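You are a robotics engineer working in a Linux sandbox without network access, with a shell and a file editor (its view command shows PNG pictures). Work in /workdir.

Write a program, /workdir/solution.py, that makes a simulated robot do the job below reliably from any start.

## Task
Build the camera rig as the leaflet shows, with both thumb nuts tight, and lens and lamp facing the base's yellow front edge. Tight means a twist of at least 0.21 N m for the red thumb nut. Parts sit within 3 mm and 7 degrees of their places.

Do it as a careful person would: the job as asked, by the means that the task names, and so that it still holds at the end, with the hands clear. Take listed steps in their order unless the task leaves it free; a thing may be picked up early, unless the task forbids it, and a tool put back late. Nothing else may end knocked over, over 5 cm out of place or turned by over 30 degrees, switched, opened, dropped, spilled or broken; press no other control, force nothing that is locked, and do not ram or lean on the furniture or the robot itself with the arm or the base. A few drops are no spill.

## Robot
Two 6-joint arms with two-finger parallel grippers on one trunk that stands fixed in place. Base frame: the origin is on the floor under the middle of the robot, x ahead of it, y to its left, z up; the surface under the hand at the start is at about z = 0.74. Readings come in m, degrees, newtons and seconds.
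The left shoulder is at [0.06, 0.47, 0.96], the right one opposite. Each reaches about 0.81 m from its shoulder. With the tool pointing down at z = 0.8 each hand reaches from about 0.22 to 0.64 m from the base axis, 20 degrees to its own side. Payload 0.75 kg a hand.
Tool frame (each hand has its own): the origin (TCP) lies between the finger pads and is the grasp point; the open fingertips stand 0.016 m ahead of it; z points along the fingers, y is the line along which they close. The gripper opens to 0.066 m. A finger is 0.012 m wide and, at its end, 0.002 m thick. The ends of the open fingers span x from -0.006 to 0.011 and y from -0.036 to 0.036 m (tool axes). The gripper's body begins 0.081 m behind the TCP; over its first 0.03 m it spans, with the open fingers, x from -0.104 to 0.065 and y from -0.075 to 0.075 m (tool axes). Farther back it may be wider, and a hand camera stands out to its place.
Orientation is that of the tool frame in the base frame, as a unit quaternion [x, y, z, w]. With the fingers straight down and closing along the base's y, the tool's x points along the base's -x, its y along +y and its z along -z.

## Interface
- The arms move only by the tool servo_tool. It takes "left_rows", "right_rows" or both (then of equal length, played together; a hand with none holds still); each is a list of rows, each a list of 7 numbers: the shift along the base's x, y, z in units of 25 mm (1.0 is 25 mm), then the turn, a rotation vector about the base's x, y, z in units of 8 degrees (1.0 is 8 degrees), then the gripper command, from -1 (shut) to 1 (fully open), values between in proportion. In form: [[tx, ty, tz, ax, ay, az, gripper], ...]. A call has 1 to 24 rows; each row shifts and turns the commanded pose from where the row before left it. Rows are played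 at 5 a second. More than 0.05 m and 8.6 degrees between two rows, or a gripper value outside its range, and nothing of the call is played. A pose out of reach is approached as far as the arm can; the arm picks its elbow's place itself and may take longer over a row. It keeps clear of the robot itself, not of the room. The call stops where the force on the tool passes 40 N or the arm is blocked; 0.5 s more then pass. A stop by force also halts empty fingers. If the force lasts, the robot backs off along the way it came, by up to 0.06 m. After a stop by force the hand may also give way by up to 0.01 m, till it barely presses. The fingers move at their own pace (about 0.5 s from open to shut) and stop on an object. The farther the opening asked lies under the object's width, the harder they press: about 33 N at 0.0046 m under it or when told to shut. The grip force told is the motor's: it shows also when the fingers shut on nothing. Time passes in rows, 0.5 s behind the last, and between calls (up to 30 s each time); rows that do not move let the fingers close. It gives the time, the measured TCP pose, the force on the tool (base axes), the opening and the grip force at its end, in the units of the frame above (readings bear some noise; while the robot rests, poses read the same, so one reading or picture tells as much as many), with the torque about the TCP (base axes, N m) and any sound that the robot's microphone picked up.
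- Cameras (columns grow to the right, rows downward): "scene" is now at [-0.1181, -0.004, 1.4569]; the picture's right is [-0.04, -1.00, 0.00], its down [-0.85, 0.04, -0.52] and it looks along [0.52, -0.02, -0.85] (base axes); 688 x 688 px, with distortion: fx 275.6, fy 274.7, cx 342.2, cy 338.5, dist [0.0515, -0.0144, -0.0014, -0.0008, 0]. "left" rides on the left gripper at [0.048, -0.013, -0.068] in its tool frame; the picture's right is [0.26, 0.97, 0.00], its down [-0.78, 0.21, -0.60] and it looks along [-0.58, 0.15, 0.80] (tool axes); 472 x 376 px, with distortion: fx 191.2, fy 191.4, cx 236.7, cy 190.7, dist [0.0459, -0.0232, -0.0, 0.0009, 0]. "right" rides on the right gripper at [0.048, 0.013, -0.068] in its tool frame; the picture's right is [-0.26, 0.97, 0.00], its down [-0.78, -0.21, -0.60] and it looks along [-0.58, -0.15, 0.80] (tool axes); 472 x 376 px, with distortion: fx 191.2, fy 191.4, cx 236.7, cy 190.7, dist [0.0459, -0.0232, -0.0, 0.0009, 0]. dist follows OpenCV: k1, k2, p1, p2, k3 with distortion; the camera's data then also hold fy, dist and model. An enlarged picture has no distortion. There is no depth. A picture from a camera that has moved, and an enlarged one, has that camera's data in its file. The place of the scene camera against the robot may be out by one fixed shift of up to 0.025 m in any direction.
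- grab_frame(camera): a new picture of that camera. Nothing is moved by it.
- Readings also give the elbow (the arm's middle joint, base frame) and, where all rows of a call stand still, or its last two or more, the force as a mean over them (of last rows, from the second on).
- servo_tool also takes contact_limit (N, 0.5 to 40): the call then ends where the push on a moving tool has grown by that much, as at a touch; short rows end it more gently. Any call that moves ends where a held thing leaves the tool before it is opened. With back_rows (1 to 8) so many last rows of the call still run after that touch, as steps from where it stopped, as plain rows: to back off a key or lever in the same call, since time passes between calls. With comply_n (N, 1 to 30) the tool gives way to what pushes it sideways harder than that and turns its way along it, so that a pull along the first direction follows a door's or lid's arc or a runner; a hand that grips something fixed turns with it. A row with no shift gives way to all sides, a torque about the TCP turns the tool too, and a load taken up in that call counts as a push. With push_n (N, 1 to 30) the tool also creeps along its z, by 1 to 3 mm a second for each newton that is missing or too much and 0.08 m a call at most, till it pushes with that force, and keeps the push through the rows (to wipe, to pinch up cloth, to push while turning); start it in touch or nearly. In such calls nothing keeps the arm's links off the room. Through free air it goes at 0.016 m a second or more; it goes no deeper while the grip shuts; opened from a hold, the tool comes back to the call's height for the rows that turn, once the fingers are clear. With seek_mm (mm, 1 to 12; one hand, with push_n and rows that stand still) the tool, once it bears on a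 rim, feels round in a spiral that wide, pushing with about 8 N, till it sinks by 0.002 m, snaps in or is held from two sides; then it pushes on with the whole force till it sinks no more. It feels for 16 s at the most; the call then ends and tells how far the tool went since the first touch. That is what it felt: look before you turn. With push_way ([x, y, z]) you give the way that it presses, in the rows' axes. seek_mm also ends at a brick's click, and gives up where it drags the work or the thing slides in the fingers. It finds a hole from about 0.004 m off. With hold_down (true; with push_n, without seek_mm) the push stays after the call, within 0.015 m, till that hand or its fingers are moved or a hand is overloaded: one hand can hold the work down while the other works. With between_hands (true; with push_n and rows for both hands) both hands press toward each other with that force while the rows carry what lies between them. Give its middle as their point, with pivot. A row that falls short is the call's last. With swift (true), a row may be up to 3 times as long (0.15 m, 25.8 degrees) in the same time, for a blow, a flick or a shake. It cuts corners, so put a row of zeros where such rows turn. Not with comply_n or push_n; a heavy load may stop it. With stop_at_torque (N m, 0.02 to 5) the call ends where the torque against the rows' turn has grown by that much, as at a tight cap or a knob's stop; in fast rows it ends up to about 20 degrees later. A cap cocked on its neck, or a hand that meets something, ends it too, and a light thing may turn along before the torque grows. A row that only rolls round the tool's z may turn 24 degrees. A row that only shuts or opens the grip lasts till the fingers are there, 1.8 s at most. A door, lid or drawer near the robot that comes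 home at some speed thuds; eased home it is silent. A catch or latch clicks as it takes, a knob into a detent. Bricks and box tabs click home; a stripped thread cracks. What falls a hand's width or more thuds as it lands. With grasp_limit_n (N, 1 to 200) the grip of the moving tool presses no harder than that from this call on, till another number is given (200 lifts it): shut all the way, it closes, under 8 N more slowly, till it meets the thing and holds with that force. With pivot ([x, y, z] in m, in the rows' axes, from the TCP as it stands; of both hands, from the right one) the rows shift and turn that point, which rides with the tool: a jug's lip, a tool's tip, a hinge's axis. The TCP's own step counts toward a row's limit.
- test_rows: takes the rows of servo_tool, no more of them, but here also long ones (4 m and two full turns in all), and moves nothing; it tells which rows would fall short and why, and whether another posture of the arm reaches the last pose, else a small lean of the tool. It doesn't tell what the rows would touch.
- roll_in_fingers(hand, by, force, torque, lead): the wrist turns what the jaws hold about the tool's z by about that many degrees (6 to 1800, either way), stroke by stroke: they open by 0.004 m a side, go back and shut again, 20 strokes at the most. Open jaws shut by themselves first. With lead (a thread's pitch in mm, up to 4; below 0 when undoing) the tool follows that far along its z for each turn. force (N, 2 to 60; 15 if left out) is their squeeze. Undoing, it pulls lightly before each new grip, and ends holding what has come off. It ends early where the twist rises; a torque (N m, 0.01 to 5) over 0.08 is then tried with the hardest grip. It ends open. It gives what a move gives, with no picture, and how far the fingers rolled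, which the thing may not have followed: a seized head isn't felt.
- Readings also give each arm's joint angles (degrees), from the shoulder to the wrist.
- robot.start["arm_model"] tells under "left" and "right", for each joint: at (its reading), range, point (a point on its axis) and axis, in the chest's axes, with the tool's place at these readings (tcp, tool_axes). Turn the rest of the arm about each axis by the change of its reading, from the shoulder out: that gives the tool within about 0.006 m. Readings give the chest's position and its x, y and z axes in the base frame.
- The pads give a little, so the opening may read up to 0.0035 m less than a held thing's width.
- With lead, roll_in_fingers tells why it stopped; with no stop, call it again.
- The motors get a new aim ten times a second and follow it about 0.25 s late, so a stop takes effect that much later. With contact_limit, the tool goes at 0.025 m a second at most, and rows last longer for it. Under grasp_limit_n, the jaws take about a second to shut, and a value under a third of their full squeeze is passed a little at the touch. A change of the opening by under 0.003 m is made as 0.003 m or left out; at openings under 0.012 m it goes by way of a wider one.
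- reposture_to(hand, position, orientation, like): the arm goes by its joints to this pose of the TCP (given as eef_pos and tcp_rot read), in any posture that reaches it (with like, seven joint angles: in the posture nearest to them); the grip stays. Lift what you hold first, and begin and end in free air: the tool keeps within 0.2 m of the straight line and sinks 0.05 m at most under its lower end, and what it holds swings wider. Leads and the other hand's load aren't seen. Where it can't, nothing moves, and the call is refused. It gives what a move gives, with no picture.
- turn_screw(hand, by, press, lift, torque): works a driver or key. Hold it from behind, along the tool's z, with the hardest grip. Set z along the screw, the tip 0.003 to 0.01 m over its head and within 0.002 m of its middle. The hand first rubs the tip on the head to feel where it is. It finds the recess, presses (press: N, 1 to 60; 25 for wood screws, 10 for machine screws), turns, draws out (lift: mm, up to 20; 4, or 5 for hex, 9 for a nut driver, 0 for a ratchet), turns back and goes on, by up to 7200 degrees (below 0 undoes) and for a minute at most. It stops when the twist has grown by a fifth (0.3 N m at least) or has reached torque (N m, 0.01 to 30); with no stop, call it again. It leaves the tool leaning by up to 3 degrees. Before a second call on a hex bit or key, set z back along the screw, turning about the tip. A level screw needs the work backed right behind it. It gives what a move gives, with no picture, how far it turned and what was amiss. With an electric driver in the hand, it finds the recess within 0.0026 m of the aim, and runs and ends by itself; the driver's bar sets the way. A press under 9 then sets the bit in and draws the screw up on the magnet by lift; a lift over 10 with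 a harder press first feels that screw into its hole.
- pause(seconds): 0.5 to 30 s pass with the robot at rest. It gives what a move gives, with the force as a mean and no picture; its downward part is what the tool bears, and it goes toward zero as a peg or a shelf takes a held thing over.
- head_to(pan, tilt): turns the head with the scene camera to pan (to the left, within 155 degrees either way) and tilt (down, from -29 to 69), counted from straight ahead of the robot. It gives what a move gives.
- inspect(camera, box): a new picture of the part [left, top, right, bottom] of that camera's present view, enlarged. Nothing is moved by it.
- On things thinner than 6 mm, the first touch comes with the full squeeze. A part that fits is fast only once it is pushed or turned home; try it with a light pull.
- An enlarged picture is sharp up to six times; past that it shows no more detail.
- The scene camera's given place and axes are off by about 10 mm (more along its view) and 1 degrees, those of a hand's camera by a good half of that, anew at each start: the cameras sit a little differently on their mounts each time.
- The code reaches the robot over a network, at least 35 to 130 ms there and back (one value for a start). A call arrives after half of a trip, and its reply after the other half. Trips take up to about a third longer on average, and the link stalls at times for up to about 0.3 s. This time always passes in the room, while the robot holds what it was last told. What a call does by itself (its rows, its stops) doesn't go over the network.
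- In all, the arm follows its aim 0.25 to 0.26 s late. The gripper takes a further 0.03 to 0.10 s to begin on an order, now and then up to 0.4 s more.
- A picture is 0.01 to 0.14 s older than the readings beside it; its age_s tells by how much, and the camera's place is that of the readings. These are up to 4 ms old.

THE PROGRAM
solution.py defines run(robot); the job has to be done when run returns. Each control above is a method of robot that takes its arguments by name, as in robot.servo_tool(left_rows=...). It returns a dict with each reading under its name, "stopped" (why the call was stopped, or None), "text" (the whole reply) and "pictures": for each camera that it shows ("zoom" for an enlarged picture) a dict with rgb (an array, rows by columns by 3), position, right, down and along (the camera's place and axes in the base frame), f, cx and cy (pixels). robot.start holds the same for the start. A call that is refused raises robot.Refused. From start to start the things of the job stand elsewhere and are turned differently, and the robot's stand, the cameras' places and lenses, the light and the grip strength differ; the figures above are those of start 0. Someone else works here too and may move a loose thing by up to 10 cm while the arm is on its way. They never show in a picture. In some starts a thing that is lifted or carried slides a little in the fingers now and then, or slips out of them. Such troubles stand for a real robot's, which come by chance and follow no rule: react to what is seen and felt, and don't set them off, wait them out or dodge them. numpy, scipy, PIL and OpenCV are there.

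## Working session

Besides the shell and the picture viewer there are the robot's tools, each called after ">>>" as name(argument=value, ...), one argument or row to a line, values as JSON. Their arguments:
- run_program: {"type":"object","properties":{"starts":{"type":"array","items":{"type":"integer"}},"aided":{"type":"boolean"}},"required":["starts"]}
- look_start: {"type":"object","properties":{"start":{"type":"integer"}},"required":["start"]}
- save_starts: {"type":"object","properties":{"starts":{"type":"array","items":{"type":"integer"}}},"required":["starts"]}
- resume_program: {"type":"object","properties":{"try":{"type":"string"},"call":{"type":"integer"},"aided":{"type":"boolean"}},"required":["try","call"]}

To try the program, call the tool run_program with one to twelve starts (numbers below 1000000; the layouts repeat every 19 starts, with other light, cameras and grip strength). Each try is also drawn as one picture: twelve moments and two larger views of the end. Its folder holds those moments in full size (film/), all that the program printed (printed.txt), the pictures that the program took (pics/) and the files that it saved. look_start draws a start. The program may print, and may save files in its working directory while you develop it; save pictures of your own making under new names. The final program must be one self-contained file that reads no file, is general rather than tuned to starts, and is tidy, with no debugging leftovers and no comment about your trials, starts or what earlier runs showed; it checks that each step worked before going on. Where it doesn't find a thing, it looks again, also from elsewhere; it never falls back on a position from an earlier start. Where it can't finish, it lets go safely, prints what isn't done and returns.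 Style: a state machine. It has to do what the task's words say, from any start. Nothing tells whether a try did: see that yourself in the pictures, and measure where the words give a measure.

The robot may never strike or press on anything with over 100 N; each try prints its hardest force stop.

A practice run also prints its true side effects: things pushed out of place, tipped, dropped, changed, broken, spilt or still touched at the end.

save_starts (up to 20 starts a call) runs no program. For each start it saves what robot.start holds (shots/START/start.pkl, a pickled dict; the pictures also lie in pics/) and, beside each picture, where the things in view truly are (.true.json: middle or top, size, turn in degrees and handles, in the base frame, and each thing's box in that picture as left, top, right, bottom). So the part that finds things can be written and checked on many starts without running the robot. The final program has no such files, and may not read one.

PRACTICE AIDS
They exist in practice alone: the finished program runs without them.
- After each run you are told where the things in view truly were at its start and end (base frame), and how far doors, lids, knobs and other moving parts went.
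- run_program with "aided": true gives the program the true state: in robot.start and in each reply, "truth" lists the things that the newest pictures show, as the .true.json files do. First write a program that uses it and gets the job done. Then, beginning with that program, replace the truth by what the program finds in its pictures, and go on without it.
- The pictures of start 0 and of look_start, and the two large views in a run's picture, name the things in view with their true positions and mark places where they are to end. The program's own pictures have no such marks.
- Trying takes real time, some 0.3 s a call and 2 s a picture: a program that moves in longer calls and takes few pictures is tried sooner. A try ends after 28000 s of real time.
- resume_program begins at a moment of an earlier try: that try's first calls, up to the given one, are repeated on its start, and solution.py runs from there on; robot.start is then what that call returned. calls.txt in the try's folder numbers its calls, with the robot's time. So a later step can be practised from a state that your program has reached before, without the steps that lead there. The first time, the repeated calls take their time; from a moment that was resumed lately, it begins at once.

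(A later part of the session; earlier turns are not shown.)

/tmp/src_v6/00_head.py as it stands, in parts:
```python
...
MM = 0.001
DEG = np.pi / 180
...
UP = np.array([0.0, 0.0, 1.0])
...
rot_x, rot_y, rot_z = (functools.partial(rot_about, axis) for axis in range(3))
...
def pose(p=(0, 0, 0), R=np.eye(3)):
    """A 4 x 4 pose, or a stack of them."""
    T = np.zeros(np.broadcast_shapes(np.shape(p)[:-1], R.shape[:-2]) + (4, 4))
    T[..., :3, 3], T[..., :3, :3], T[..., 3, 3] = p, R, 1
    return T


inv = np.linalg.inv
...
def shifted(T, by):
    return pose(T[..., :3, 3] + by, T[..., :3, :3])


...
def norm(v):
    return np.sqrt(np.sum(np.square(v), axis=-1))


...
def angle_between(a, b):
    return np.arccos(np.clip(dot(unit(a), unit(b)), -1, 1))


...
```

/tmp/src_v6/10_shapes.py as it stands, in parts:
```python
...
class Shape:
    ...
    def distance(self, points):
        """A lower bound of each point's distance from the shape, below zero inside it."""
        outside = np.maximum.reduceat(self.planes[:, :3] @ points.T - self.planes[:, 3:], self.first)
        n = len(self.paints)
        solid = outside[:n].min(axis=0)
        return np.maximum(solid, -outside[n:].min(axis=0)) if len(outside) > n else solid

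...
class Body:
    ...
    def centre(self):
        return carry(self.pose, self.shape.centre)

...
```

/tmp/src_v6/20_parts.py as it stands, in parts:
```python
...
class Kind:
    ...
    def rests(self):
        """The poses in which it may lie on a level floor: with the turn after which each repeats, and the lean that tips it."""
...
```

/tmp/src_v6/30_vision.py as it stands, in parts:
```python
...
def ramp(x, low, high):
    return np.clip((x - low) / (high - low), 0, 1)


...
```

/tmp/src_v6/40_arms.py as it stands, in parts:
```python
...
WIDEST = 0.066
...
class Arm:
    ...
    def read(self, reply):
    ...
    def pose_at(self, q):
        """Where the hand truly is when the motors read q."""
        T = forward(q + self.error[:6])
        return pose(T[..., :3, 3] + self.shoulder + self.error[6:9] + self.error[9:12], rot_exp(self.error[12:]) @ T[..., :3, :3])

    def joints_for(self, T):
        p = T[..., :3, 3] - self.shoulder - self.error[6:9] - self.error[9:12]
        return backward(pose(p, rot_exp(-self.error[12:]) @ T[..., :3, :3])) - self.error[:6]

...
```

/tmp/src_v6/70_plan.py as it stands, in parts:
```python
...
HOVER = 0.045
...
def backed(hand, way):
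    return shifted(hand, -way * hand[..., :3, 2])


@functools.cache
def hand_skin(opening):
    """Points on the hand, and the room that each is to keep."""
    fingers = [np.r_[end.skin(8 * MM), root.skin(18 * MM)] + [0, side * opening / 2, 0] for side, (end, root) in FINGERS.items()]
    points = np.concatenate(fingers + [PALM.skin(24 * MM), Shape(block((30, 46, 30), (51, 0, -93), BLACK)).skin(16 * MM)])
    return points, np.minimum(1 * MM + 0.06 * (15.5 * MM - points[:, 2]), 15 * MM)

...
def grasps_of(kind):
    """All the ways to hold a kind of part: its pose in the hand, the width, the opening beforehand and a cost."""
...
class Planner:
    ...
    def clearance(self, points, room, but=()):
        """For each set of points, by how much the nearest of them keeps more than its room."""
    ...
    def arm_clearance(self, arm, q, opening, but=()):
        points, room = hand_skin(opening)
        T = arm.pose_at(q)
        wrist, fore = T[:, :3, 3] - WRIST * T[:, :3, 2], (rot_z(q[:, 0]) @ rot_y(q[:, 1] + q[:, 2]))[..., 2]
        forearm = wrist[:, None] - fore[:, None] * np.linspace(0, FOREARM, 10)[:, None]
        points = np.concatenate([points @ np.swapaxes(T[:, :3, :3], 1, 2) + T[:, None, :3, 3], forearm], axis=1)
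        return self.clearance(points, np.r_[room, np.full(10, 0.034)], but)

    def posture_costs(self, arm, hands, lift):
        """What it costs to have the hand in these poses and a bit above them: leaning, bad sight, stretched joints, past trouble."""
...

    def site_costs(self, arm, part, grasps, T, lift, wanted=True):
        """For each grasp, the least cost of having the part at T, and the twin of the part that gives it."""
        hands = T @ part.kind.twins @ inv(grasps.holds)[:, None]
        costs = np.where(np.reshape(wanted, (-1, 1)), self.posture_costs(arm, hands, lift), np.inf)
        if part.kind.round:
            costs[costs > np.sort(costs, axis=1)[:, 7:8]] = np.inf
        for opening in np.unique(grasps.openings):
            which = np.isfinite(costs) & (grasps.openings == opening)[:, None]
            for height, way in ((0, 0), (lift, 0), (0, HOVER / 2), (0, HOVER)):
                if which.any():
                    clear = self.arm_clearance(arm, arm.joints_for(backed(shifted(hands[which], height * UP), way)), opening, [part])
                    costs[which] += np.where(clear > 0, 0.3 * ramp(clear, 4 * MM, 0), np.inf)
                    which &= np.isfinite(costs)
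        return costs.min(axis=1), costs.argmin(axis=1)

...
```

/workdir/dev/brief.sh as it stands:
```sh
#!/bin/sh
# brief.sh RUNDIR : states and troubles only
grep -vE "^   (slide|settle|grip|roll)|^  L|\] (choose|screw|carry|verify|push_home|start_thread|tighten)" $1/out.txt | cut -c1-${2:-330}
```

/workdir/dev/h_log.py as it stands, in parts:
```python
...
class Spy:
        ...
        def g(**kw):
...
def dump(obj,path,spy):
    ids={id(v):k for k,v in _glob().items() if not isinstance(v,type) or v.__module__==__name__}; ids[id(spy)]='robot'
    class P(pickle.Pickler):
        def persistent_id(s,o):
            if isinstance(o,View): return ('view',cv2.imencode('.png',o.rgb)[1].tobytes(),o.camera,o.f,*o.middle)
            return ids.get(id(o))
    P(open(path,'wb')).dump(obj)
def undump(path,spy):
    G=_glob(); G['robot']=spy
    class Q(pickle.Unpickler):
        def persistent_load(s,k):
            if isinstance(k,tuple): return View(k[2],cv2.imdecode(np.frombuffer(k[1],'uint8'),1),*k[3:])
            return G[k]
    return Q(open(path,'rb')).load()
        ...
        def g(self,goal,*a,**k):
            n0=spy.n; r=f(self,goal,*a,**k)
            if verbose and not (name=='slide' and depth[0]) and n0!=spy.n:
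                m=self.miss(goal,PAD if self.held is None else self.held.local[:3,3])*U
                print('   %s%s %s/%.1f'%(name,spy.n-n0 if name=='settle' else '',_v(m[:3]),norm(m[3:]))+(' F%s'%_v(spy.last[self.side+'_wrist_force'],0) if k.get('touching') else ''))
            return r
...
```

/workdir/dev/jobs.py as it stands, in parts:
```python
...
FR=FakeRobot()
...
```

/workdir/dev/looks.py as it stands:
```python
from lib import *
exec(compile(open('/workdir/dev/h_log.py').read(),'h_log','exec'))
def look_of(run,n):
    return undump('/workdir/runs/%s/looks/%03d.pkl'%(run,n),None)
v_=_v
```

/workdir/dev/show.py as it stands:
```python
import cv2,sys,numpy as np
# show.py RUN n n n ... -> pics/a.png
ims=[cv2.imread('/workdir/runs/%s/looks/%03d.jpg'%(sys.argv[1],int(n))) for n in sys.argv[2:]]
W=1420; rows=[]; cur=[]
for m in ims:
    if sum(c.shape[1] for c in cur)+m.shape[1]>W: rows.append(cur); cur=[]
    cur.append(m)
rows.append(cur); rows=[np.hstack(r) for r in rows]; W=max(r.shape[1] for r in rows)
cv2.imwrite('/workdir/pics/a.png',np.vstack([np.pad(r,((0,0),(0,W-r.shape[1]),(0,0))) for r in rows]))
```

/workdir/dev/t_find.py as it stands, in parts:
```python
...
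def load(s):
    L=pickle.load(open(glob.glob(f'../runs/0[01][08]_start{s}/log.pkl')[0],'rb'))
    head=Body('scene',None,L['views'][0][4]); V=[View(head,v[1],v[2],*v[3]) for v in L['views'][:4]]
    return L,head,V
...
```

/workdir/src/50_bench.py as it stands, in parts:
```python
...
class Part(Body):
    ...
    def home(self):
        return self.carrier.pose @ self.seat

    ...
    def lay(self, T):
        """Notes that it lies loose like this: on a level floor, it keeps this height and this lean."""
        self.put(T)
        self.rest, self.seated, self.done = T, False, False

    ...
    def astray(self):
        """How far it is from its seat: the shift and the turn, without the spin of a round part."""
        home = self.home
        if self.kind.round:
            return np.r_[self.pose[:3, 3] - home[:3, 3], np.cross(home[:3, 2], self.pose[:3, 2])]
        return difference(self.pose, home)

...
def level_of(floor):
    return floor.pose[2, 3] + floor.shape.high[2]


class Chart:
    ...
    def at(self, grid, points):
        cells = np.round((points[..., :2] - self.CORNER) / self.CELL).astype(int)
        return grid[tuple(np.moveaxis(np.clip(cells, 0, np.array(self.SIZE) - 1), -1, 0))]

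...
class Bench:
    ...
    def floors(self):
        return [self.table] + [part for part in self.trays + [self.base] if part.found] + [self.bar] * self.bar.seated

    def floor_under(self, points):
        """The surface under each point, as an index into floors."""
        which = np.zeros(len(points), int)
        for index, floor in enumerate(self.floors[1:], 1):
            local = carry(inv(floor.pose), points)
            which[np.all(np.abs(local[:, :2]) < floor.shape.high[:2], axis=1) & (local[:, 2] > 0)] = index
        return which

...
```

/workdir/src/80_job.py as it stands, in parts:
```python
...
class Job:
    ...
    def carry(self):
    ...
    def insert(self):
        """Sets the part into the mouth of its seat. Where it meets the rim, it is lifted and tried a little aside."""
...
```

View /workdir/pics/a.png

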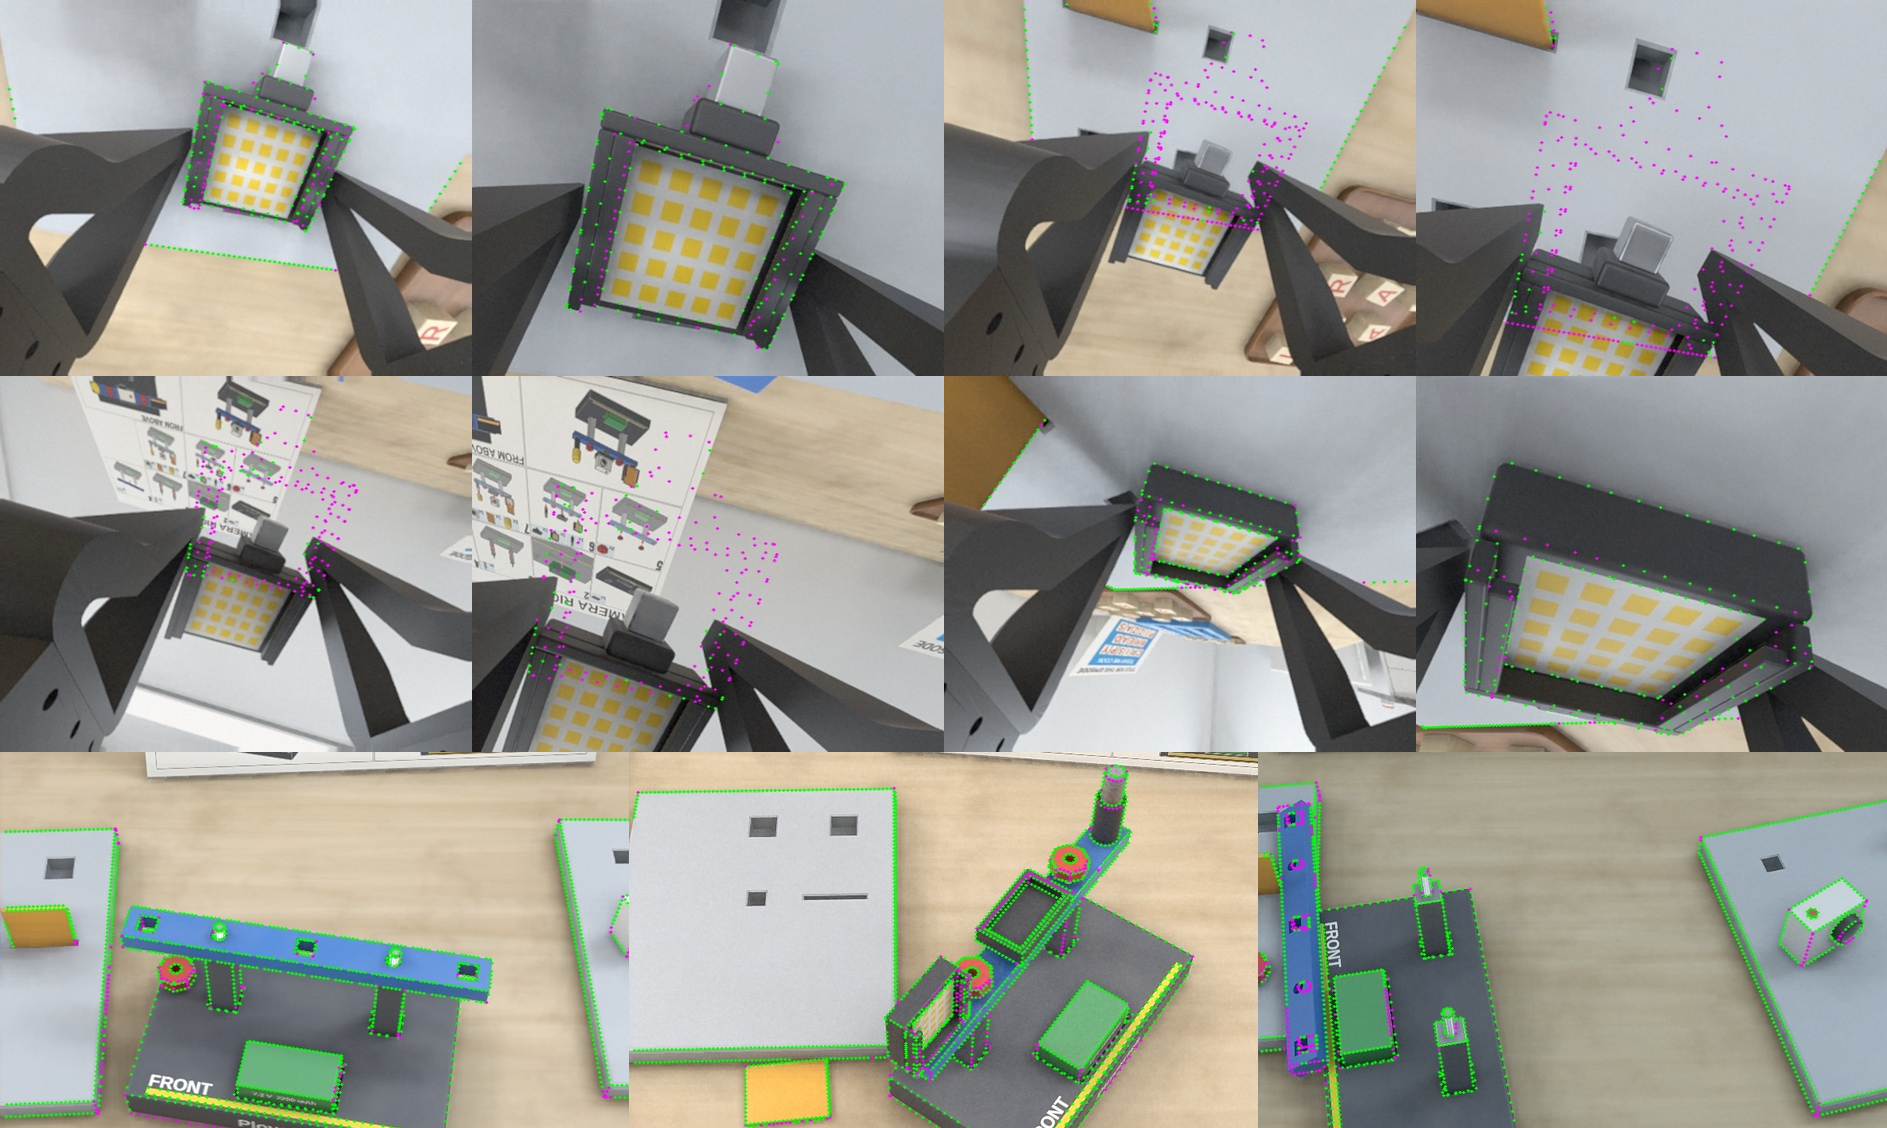

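```bash
cd /workdir; for f in runs/0{17,2}*/out.txt; do awk -v f=$f '/^\[/{st=$0; if ($3=="pick") pk=$4" "$6} /held thing left|not between|has slid|thud/ && !/^the (left|right) arm/ {print substr(f,6,11), pk, "|", st, "|", substr($0,1,75)}' $f; done | grep -v "026_" | cut -c1-190; grep -h -B3 -A3 "held thing left" runs/026_start72/out.txt | head -24 | cut -c1-150; for d in 74 75 76; do dev/brief.sh runs/027_start$d 200 | grep -vE "dip|\] (insert|lay_down|prepare|locate|check|finish|report)|survey|recapture" | sed -e 's/^\[[0-9]* #[0-9]*\] //' | tr '\n' '|' | cut -c1-1500; echo; done
```

```text
017_start22 nut w26 | [1066 #877] tighten  |    !! servo_tool stopped in row 1 (left hand): the held thing left the tool
020_start57 nut w26 | [545 #478] insert  | the nut has slid in the fingers
020_start57 nut w26 | [646 #579] lay_down  |    !! servo_tool stopped in row 1 (right hand): the held thing left the too
020_start59 cradle w4 | [913 #621] pick cradle right w4 c2.1 60>0 | the cradle is not between the fingers
023_start63 cradle w14 | [856 #580] carry  |    !! servo_tool stopped in row 9 (right hand): the held thing left the too
024_start64 lamp w16 | [796 #544] carry  | the lamp has slid in the fingers
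024_start64 lamp w16 | [807 #559] insert  |    !! servo_tool stopped in row 5 (left hand): the held thing left the tool
024_start65 battery w38 | [142 #89] pick battery right w38 c0.4 14>15 |    !! servo_tool stopped in row 9 (right hand): the held thing left the too
024_start65 cradle w4 | [956 #680] pick cradle right w4 c2.1 60>0 | the cradle is not between the fingers
024_start68 lamp w16 | [730 #465] carry  | the lamp has slid in the fingers
027_start74 nut w26 | [575 #416] start_thread  |    !! servo_tool stopped in row 10 (right hand): the held thing left the to
  L11 ag0.78 h0.3/0.0 s0.82 f0.74 d0.3/0.1 E[0 0 0] t0
   settle4 [0.1 -0.4 1.0]/0.3
   grip 13.3 23N
   !! servo_tool stopped in row 5 (left hand): the held thing left the tool; the commanded pose is now the measured one []
   slide [0.7 -0.2 1.7]/0.4
 survey S2 base moved 27 tray+1 nut+1 nut+1 windscreen+2 (2s)
[159 #96] choose 
drag base right w24 c0.0 0|pick battery right w38 c0.3 0>0|pick post left w20 c0.1 0>0|pick post left w20 c0.6 15>15|pick bar left w28 c0.8 0>0|pick nut left w26 c0.2 0>0|   !! servo_tool stopped in row 13 (left hand): the torque grew by the amount asked; the commanded pose is now the measured one []|pick nut left w26 c0.4 14>15 via [35 -4 85]|pick nut right w26 c0.0 0>0|   !! servo_tool stopped in row 10 (right hand): the held thing left the tool; the commanded pose is now the measured one []|the right arm was stopped: stopped in row 10 (right hand): the held thing left the tool; the commanded pose is now the measured one|recover | final bat 0.60/0.4/1 pos 0.58/0.6/1 pos 0.35/0.7/1 bar 0.65/0.8/1 nut 0.60/0.5/1|search |the nut is not in sight|recover | final bat 0.60/0.4/2 pos 0.55/0.6/1 pos 0.32/0.5/1 bar 0.66/0.8/1 nut 0.60/0.5/1 nut 0.11/0.2/0|revisit |   !! servo_tool stopped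 in row 13 (right hand): the torque grew by the amount asked; the commanded pose is now the measured one []|pick lamp left w16 c0.0 0>0|pick cradle right w38 c0.0 0>0|pick microphone right w22 c2.4 14^>75|pick filter left w4 c0.2 0>0|pick camera right w56 c0.2 0>0|pick windscreen right w32 c0.0 0>0| final bat 0.60/0.5/1 pos 0.57/0.3/1 pos 0.60/0.3/2 bar 0.63/0.4/1 nut 0.60/0.5/1 nut 0.60/0.5/0 lam 0.62/0.5/0 cra 0.60/0.2/0 mic 0.60/0.3/0 fil 0.61/0.7/0 cam 0.61/1.4/1 win 0.60/0.7/0|The rig is built.|VERDICT base [0.307, -0.035, 0.755] -74.0 | batt[-1.1 -0.8 0.0] y-180 t0 | post[-0.3 -0.7 -0.5] y179 t

drag base right w13 c0.0 0|drag base right w42 c0.0 0|pick battery right w38 c0.2 0>0|pick post left w20 c0.4 15>15|pick post left w20 c1.3 29>30 via [55 1 74]|pick post right w20 c0.9 30>29|pick bar left w28 c2.2 29>30|pick nut left w26 c0.5 14>15 via [42 -3 85]|pick nut right w26 c0.0 0>0|   !! servo_tool stopped in row 14 (right hand): the torque grew by the amount asked; the commanded pose is now the measured one []|pick nut left w26 c0.5 14>15 via [42 -3 85]|pick nut right w26 c0.0 0>0|   !! servo_tool stopped in row 13 (right hand): the torque grew by the amount asked; the commanded pose is now the measured one []|pick lamp left w16 c0.1 0>0|pick cradle right w4 c3.0 62>0|pick microphone right w22 c2.3 29^>59|pick filter left w4 c0.5 14>14|pick camera right w56 c0.2 0>0|pick windscreen right w32 c0.1 0>0| final bat 0.60/0.5/1 pos 0.60/0.2/1 pos 0.29/0.2/0 bar 0.61/1.3/1 nut 0.60/0.5/0 nut 0.60/0.8/0 lam 0.61/0.6/1 cra 0.60/0.6/1 mic 0.60/0.4/1 fil 0.60/0.4/0 cam 0.60/0.9/1 win 0.60/0.4/0|The rig is built.|VERDICT base [0.4, -0.091, 0.755] -47.0 | batt[-0.3 1.1 0.0] y-178 t0 | post[0.1 0.4 0.5] y-92 t0 | post[0.6 0.5 0.5] y176 t0 | bar[-1.1 1.1 0.0] y0 t0 | nut[0.1 0.4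 0.5] y-106 t0 | nut[-0.1 1.2 -0.5]|END t=1160 calls=831 cpu=80|

drag base left w42 c0.0 0|pick battery right w38 c0.9 0>0|pick post left w20 c0.5 15>15|pick post left w20 c0.1 0>0|pick bar left w28 c0.8 0>0|pick nut left w26 c0.4 14>15 via [39 -3 85]|pick nut right w26 c0.0 0>0|   !! servo_tool stopped in row 13 (right hand): the torque grew by the amount asked; the commanded pose is now the measured one []|pick nut left w26 c0.1 0>0|   !! servo_tool stopped in row 13 (left hand): the torque grew by the amount asked; the commanded pose is now the measured one []|pick lamp left w16 c1.6 30>29|pick cradle right w38 c0.0 0>1|pick microphone right w22 c0.2 14>15 via [46 -62 75]|pick microphone right w22 c2.5 45>44^|pick filter left w4 c1.9 44>45|pick camera right w28 c0.5 0>0|pick windscreen right w32 c0.0 0>0| final bat 0.60/0.6/0 pos 0.55/0.4/1 pos 0.60/0.5/2 bar 0.59/0.6/1 nut 0.60/0.4/0 nut 0.60/0.7/1 lam 0.60/0.9/1 cra 0.60/0.7/0 mic 0.60/0.3/1 fil 0.55/0.4/1 cam 0.61/1.0/1 win 0.61/0.8/1|The rig is built.|VERDICT base [0.352, 0.004, 0.755] 148.0 | batt[0.4 -0.6 0.0] y-180 t0 | post[-0.1 -0.4 -0.5] y86 t0 | post[-0.1 -0.7 -0.5] y-2 t0 | bar[0.3 -0.3 0.0] y-180 t0 | nut[-0.1 -0.4 -0.5] y-76 t0 | nut[-0.1|END t=1135 calls=797 cpu=84|
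```

```bash
cd /workdir; ls runs/026_start71/ck runs/026_start72/ck | sort -n | tr '\n' ' ' | cut -c1-600; echo; cd dev; cat > t1.py <<'E'
from jobs import *
for run,ck in (('026_start70',362),('026_start71',700),('026_start72',462)):
    cks=sorted(int(os.path.basename(f)[:-4]) for f in glob.glob('/workdir/runs/%s/ck/*.pkl'%run)); ck=min(cks,key=lambda c:abs(c-ck))
    job,st=undump('/workdir/runs/%s/ck/%d.pkl'%(run,ck),FR); p=job.part; P=job.planner; g=grasps_of(p.kind)
    print(run,ck,st,p.name,v_(p.centre,3),len(g.costs),len(P.spurned))
    for arm in job.arms.values():
        hands=p.pose@p.kind.twins@inv(g.holds)[:,None]; c=P.posture_costs(arm,hands,HOVER); ok=np.isfinite(c)
        if ok.any():
            op=np.broadcast_to(g.openings[:,None],ok.shape)[ok]
            cl=np.array([[P.arm_clearance(arm,arm.joints_for(backed(shifted(H[None],h*UP),w)),o,[p])[0] for h,w in ((0,0),(HOVER,0),(0,HOVER/2),(0,HOVER))] for H,o in zip(hands[ok],op)])/MM
            k=np.argsort(-cl[:,[0,2,3]].min(axis=1))[:3]
            print(' ',arm.side,ok.sum(),[(v_(cl[i],0),'%d'%(angle_between(hands[ok][i][:3,2],-UP)/DEG)) for i in k])
E
python3 t1.py
```

```text
 runs/026_start71/ck: runs/026_start72/ck: 37.pkl 37.pkl 66.pkl 75.pkl 91.pkl 94.pkl 96.pkl 105.pkl 117.pkl 122.pkl 126.pkl 138.pkl 144.pkl 156.pkl 163.pkl 167.pkl 169.pkl 186.pkl 186.pkl 204.pkl 205.pkl 208.pkl 209.pkl 225.pkl 226.pkl 239.pkl 240.pkl 241.pkl 243.pkl 252.pkl 254.pkl 268.pkl 269.pkl 272.pkl 274.pkl 292.pkl 293.pkl 296.pkl 307.pkl 309.pkl 313.pkl 324.pkl 327.pkl 328.pkl 333.pkl 337.pkl 342.pkl 349.pkl 364.pkl 367.pkl 378.pkl 382.pkl 389.pkl 396.pkl 404.pkl 409.pkl 413.pkl 431.pkl 435.pkl 439.pkl 450.pkl 453.pkl 460.pkl 464.pkl 469.pkl 476.pkl 479.pkl 483.pkl 491.pkl 491.pkl 496.

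026_start70 362 recover nut [0.368 0.098 0.778] 96 1
  left 252 [('[-1 -6 1 2]', '30'), ('[-1 -9 2 6]', '45'), ('[-1 -6 5 8]', '45')]
  right 60 [('[-12 -6 -11 -5]', '29'), ('[-12 -6 -11 -6]', '29'), ('[-12 -9 -11 -11]', '29')]
026_start71 700 recover filter [0.292 0.111 0.742] 480 1
  left 624 [('[-6 20 2 20]', '15'), ('[-6 20 2 20]', '15'), ('[-7 20 3 20]', '0')]
  right 216 [('[-14 -3 -13 -12]', '30'), ('[-14 -3 -13 -12]', '30'), ('[-14 -3 -13 -12]', '30')]
026_start72 464 recover bar [0.429 0.207 0.767] 132 1
  left 236 [('[-7 20 15 20]', '0'), ('[-7 20 15 20]', '0'), ('[-7 20 15 20]', '0')]
```

```bash
cd /workdir; sed -n '/start_thread/,$p' runs/027_start74/out.txt | awk '/#416\]/{p=1} p' | head -32 | cut -c1-200; cd dev; cat > t_cover.py <<'E'
"""share of dropped poses that the planner can pick"""
from jobs import *
import re
rng=np.random.default_rng(0); N=int(sys.argv[1]); stats=collections.defaultdict(list); fails=[]
for run in sys.argv[2:]:
    seen=set()
    for m in re.finditer(r'#(\d+)\] pick (\w+)',open('/workdir/runs/%s/out.txt'%run).read()):
        if m[2] in seen and m[2]!='nut' or not os.path.exists('/workdir/runs/%s/ck/%s.pkl'%(run,m[1])): continue
        seen.add(m[2]); job,st=undump('/workdir/runs/%s/ck/%s.pkl'%(run,m[1]),FR); B=job.bench; P=job.planner; P.spurned=[]
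        p=next(p for p in B.parts if not p.done); g=grasps_of(p.kind); o=p.centre.copy(); n=0
        for _ in range(2000):
            where=n%2; at=(o if where==0 else p.home[:3,3])+rng.normal(0,0.05,3); at[2]=0.80
            at[2]=level_of(B.floors[B.floor_under(at[None])[0]]); w=np.array([min(r[2],0.6) for r in p.kind.rests])
            rest=p.kind.rests[rng.choice(len(w),p=w/w.sum())][0]; T=pose(at,rot_z(rng.uniform(0,6.28)))@rest; p.lay(T)
            pts=carry(T,p.kind.skin); low=pts[pts[:,2]<at[2]+2*MM]
            if P.clearance(pts[None]+MM*UP,0,[p])[0]<0 or (P.clearance(low[:,None],0,[p])>3*MM).mean()>0.3: continue
            c=min(P.pick_costs(a,p,g)[0].min() if hasattr(P,'pick_costs') else P.site_costs(a,p,g,T,HOVER)[0].min() for a in job.arms.values())
            stats[p.name,where].append(c); n+=1
            if c>50: fails.append((run,m[1],T))
            if n>=N: break
for name in dict.fromkeys(k[0] for k in stats):
    print('%-11s'%name,'  '.join('%s %3d%% (%3d%% cheap)'%(('origin','seat')[w],100*np.mean(np.isfinite(stats[name,w])),100*np.mean(np.array(stats[name,w])<5)) for w in (0,1)))
print('all',np.mean([np.isfinite(c) for v in stats.values() for c in v])); pickle.dump(fails,open('cache/fails.pkl','wb'))
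E
time python3 t_cover.py 16 027_start74 027_start75 027_start76 024_start65 024_start66 024_start67
```

```text
[575 #416] start_thread 
  L75 ag0.71 h1.3/0.2 s0.65 f0.52 d0.1/0.4 off[1.0 1.8 10.8]/1.9 E[0 -1 1] t1
   !! servo_tool stopped in row 10 (right hand): the held thing left the tool; the commanded pose is now the measured one []
the right arm was stopped: stopped in row 10 (right hand): the held thing left the tool; the commanded pose is now the measured one
[587 #422] recover 
   grip 0.0 21N
 survey S2 NO nut windscreen+3 (6s)
 final bat 0.60/0.4/1 pos 0.58/0.6/1 pos 0.35/0.7/1 bar 0.65/0.8/1 nut 0.60/0.5/1
[601 #434] choose 
[601 #434] search 
  L76 ag0.67 h0.7/0.2
  L77 ag0.72 h0.6/0.3
  L78 ag0.67 h0.2/0.2
  L79 ag0.67 h0.8/0.2
  L80 ag0.79 h0.8/0.1
  L81 ag0.68 h0.2/0.1
  L82 ag0.74 h1.0/0.3
  L83 ag0.75 h0.5/0.2
  L84 ag0.72 h0.7/0.2
  L85 ag0.69 h0.3/0.2
  L86 ag0.68 h1.5/0.2
  L87 ag0.65 h0.5/0.1
the nut is not in sight
[693 #462] recover 
 survey S3 windscreen+3 (1s)
 final bat 0.60/0.4/2 pos 0.55/0.6/1 pos 0.32/0.5/1 bar 0.66/0.8/1 nut 0.60/0.5/1 nut 0.11/0.2/0
[699 #469] choose 
[699 #469] revisit 
[708 #471] verify 
  L88 ag0.71 h0.4/0.3 s0.65 f0.63 d8.1/1.1 off[-0.5 0.2 8.0]/0.9 E[-0 -1 1] t0
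  recapture nut rivals 0+36 moved 0.3 (1.2s)
  L89 ag0.71 h0.1/0.0 s0.65 f0.63 d0.4/0.6 off[-0.2 0.0 7.9]/1.1 E[-0 -1 1] t0
battery     origin  95% ( 95% cheap)  seat 100% (100% cheap)
post        origin  87% ( 87% cheap)  seat  97% ( 97% cheap)
bar         origin  87% ( 87% cheap)  seat  83% ( 83% cheap)
nut         origin  76% ( 76% cheap)  seat  47% ( 47% cheap)
lamp        origin  81% ( 81% cheap)  seat  64% ( 64% cheap)
cradle      origin  93% ( 93% cheap)  seat  56% ( 56% cheap)
microphone  origin  97% ( 97% cheap)  seat  77% ( 77% cheap)
filter      origin  95% ( 95% cheap)  seat  56% ( 56% cheap)
camera      origin 100% (100% cheap)  seat  45% ( 45% cheap)
windscreen  origin 100% (100% cheap)  seat  72% ( 72% cheap)
all 0.7769097222222222
real	7m57.538s
user	7m40.267s
sys	0m6.897s
```

```bash
cd /workdir; awk '/\[5[3-7][0-9] #(39|40|41)/{p=1} /#422/{p=0} p' runs/027_start74/out.txt | cut -c1-150 | tail -24; sed -n '414,428p' runs/027_start74/calls.txt | cut -c1-200; cd dev; cat > t1.py <<'E'
from jobs import *
job,st=undump('/workdir/runs/027_start74/ck/422.pkl',FR); p=job.part; a=job.move.arm
print(st,v_(p.astray()*U),v_(a.q/DEG),v_(a.aim/DEG),a.width,v_(p.local[:3,3]/MM))
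L=np.loadtxt('/workdir/runs/027_start74/plays.txt')
k=np.flatnonzero((L[:,0]==0)&(L[:,6]>160*DEG))[0]
for r in L[k-4:k+4]: print(v_(r[1:7]/DEG),v_(r[7:13]/DEG),v_(r[13:16]),v_(r[16:],2),v_(a.pose_at(r[7:13])[:3,3]/MM))
print(v_(a.hand.pose[:3,3]/MM))
E
python3 t1.py; python3 show.py 027_start74 74 75
```

```text
[557 #403] carry 
  L73 ag0.73 h0.3/0.5 s0.74 f0.66 d0.8/0.7 off[0.0 1.2 30.7]/0.5 E[0 -0 0] t1
[567 #408] insert 
   slide [-1.0 0.2 0.6]/0.3
  L74 ag0.72 h0.2/0.1 s0.71 f0.64 d0.2/0.4 off[1.6 1.7 16.8]/1.1 E[1 -1 0] t2
   settle3 [0.3 0.3 1.6]/0.3
   dip 12.2 went[1.1 1.6 -4.8] F[-2 -5 6] off[1.7 2.6 10.5]
[575 #416] start_thread 
  L75 ag0.71 h1.3/0.2 s0.65 f0.52 d0.1/0.4 off[1.0 1.8 10.8]/1.9 E[0 -1 1] t1
   !! servo_tool stopped in row 10 (right hand): the held thing left the tool; the commanded pose is now the measured one []
the right arm was stopped: stopped in row 10 (right hand): the held thing left the tool; the commanded pose is now the measured one
414 571.8 s servo_tool
415 572.8 s servo_tool
416 574.8 s servo_tool
417 580.2 s servo_tool
418 584.0 s servo_tool
419 584.1 s grab_frame
420 584.2 s inspect
421 584.3 s inspect
422 587.4 s servo_tool
423 588.6 s servo_tool
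424 590.0 s servo_tool
425 591.4 s servo_tool
426 594.0 s servo_tool
427 599.4 s servo_tool
428 600.2 s servo_tool
recover [-7.7 8.3 8.0 1.5 -1.1 0.0] [55.7 32.1 79.2 -3.8 68.4 91.6] [55.8 30.4 79.5 -3.8 67.9 91.9] 0.0 [-0.7 -0.1 19.3]
[54.1 29.7 80.9 -4.1 68.7 -149.0] [54.3 30.6 80.4 -4.2 68.7 -149.5] [2.2 2.2 0.9] [0.07 0.02 0.08] [357.6 -77.9 883.0]
[54.9 29.9 79.8 -4.1 68.8 -149.0] [54.4 30.8 79.9 -4.2 69.4 -149.4] [-3.9 -6.1 -0.7] [0.02 0.03 0.08] [356.7 -77.3 883.6]
[54.9 29.9 79.8 -4.6 68.2 -148.9] [54.4 30.8 79.9 -4.4 68.9 -149.4] [-2.4 -4.8 -0.3] [0.04 0.05 0.02] [358.5 -76.0 883.9]
[54.9 31.3 79.8 -4.6 68.2 -148.9] [54.5 31.5 79.6 -4.5 68.4 -149.2] [-2.2 -5.0 5.7] [0.08 0.06 0.02] [359.6 -74.3 879.1]
[54.9 31.3 79.8 -4.6 68.2 165.0] [54.5 31.8 79.1 -4.5 68.6 164.0] [0.5 -0.5 4.6] [0.06 0.02 0.04] [360.2 -72.6 879.3]
[55.8 30.4 79.5 -3.8 67.9 91.9] [55.7 32.1 79.2 -3.8 68.4 91.6] [-0.9 -0.1 0.1] [0.08 0.02 0.03] [350.0 -65.4 876.3]
[55.8 30.4 79.5 -3.8 67.9 91.9] [55.7 32.1 79.2 -3.8 68.4 91.7] [0.1 0.5 -0.9] [0.04 0.04 0.02] [350.0 -65.4 876.3]
[55.8 30.4 79.5 -3.8 67.9 91.9] [55.9 32.0 79.2 -4.0 68.4 91.7] [-0.4 1.2 -0.1] [0.06 0.02 0.05] [349.3 -64.8 876.6]
[350.2 -65.6 876.3]
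```

View /workdir/pics/a.png

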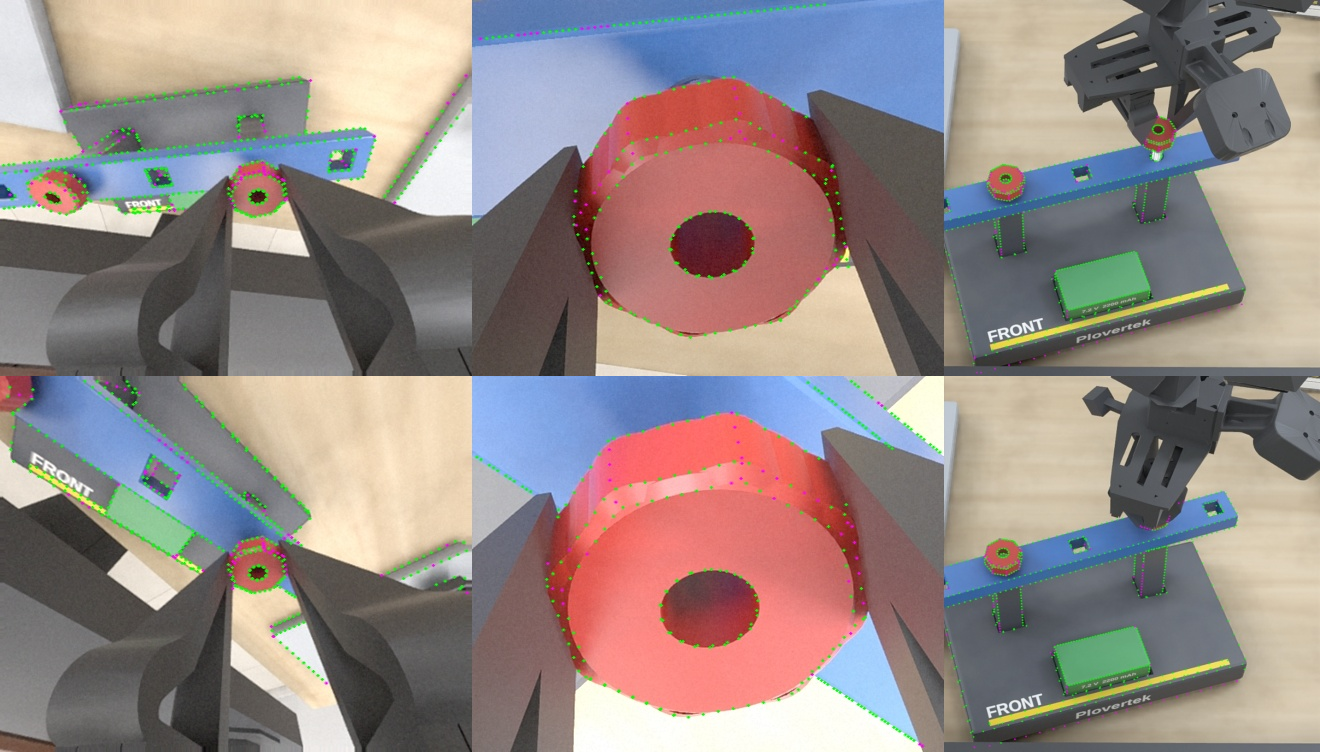

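```bash
cd /workdir; for s in 70 71 72 73; do awk '/FORCED DROP/{printf "%s %s ",$3,$4} /   FOUND/{print $(NF-4),$(NF-3),$(NF-2),$(NF-1),$NF}' runs/026_start$s/out.txt; done | paste - - | cut -c1-170
```

```text
battery f=0.83 t179 E[-0 0 0] t0	post f=1.00 t0 E[0 1 0] t0
bar f=0.13 t0 E[-2 2 -0] t0	nut f=0.91 t0 E[-1 1 1] t0
nut f=0.00 t0 E[-2 1 0] t0	lamp f=0.08 t89 E[-1 1 -0] t90
cradle f=0.17 t41 E[1 -0 -0] t41	microphone f=0.82 t89 E[-0 -1 -0] t90
camera f=0.04 t82 E[1 -1 0] t81	windscreen f=0.46 t0 E[1 -0 1] t0
battery f=0.56 t179 E[-1 -1 -0] t0	bar f=0.00 t0 E[2 0 -0] t0
nut f=0.65 t0 E[1 1 0] t0	lamp f=0.94 t40 E[1 1 0] t40
cradle f=0.27 t61 E[-1 -2 0] t61	microphone f=1.00 t0 E[-2 -1 21] t1
filter f=0.59 t89 E[1 1 -0] t90	windscreen f=0.07 t0 E[-3 -2 1] t0
post f=0.16 t0 E[-1 1 0] t0	post f=0.82 t89 E[114 119 -34] t0
bar f=0.62 t0 E[5 2 -6] t149	battery f=0.26 t179 E[6 1 -0] t0
post f=1.00 t0 E[-1 0 0] t0	post f=0.00 t0 E[-2 5 0] t0
nut f=0.99 t0 E[-1 1 -8] t0	lamp f=0.00 t0 E[-4 4 -0] t0
cradle f=0.85 t61 E[11 2 0] t61	microphone f=0.09 t89 E[9 3 -0] t90
filter f=0.29 t89 E[-3 4 -0] t90	windscreen f=1.00 t0 E[2 2 1] t0
```

```bash
cd /workdir; cat > /tmp/e1.py <<'E'
import sys; sys.path.insert(0,'/tmp'); from ed import sub
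sub('70_plan.py','''@functools.cache
def grasps_of(kind):
    """All the ways to hold a kind of part: its pose in the hand, the width, the opening beforehand and a cost."""
    rows = []
    for (axis, width, point, cost), side, step in itertools.product(kind.grips, (-1, 1), range(24)):
''','''def makeshift_grips(kind):
    """Grips all over a part, wherever two of its faces lie opposite each other."""
    shape, depths, taken = kind.shape, np.arange(-135, 135, 0.4) * MM, []
    ticks = np.linspace(shape.low + 4 * MM, shape.high - 4 * MM, 5).T
    for axis in range(3):
        along, patch = np.eye(3)[axis], 2.5 * MM * np.delete(np.r_[np.eye(3), -np.eye(3)], [axis, axis + 3], axis=0)
        for point in itertools.product(*(row if k != axis else [0] for k, row in enumerate(ticks))):
            lines = point + np.r_[[[0, 0, 0]], patch][:, None] + np.outer(depths, along)
            inside = shape.distance(lines.reshape(-1, 3)).reshape(5, -1) < 0
            faces = depths[[inside.argmax(axis=1), -1 - inside[:, ::-1].argmax(axis=1)]]
            width, middle = faces[1, 0] - faces[0, 0] + 0.4 * MM, point + faces[:, 0].mean() * along
            new = all(norm(middle - at) > 5 * MM or abs(way @ along) < 0.99 for at, way in taken)
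            if new and inside.any(axis=1).all() and np.ptp(faces, axis=1).max() < MM and 3 * MM < width < WIDEST - 3 * MM:
                taken += [(carry(twin, middle), twin[:3, :3] @ along) for twin in kind.twins]
                yield axis, width / MM, middle / MM, 1 + norm(middle - shape.centre) / 0.04


@functools.cache
def grasps_of(kind, makeshift=False):
    """All the ways to hold a kind of part: its pose in the hand, the width, the opening beforehand and a cost."""
    rows, grips = [], kind.grips + list(makeshift_grips(kind) if makeshift else [])
    for (axis, width, point, cost), side, step in itertools.product(grips, (-1, 1), range(24)):
''')
sub('70_plan.py','''    def site_costs(self, arm, part, grasps, T, lift, wanted=True):
        """For each grasp, the least cost of having the part at T, and the twin of the part that gives it."""''','''    def site_costs(self, arm, part, grasps, T, lift, wanted=True, graze=0.0):
        """For each grasp, the least cost of having the part at T, and the twin of the part that gives it."""''')
sub('70_plan.py','''np.where(clear > 0, 0.3 * ramp(clear, 4 * MM, 0), np.inf)''','''np.where(clear > -graze, 0.3 * ramp(clear, 4 * MM, 0) + 500 * np.maximum(-clear, 0), np.inf)''')
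E
python3 /tmp/e1.py; cd dev; cat > t1.py <<'E'
from jobs import *
fails=pickle.load(open('cache/fails.pkl','rb')); print(len(fails)); J={}; stats=collections.defaultdict(list); k=int(sys.argv[1])
for i,(run,ck,T) in enumerate(fails):
    if i%4!=k: continue
    if (run,ck) not in J: J={(run,ck):undump('/workdir/runs/%s/ck/%s.pkl'%(run,ck),FR)[0]}
    job=J[run,ck]; B=job.bench; P=job.planner; P.spurned=[]; p=next(p for p in B.parts if not p.done); p.lay(T)
    import builtins
    kind=p.kind; t=time.time(); g=grasps_of(kind,True); t1=time.time()
    c=[min(P.site_costs(a,p,g,T,8*MM,graze=gr)[0].min() for a in job.arms.values()) for gr in (0,4*MM)]
    stats[p.name].append(c+[len(g.costs),t1-t,time.time()-t1])
for n,v in stats.items(): v=np.array(v); print(n,len(v),np.isfinite(v[:,:2]).sum(axis=0),v[0,2],'%.0fs %.0fs'%(v[:,3].max(),v[:,4].mean()))
E
(timeout 560 python3 t1.py 0 > /tmp/h1.txt 2>&1 &  timeout 560 python3 t1.py 1 > /tmp/h2.txt 2>&1; wait); cat /tmp/h1.txt /tmp/h2.txt
```

```text
257
post 1 [ 1  1] 1018.0 1s 1s
bar 5 [ 5  5] 560.0 1s 1s
nut 27 [  4  21] 288.0 0s 1s
lamp 6 [ 6  6] 1342.0 2s 1s
cradle 7 [ 1  3] 758.0 1s 1s
filter 6 [ 1  3] 1344.0 0s 4s
camera 7 [ 5  6] 4002.0 3s 2s
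windscreen 4 [ 2  4] 576.0 1s 5s
microphone 2 [ 2  2] 548.0 0s 4s
257
post 2 [ 1  1] 1018.0 0s 1s
bar 3 [ 3  3] 560.0 1s 1s
nut 26 [  4  21] 288.0 0s 1s
lamp 8 [ 8  8] 1342.0 2s 1s
cradle 6 [ 1  4] 758.0 1s 1s
filter 6 [ 1  2] 1344.0 0s 2s
windscreen 4 [ 3  4] 576.0 1s 7s
camera 5 [ 4  4] 4002.0 2s 2s
microphone 3 [ 3  3] 548.0 0s 6s
battery 1 [ 1  1] 1824.0 0s 4s
```

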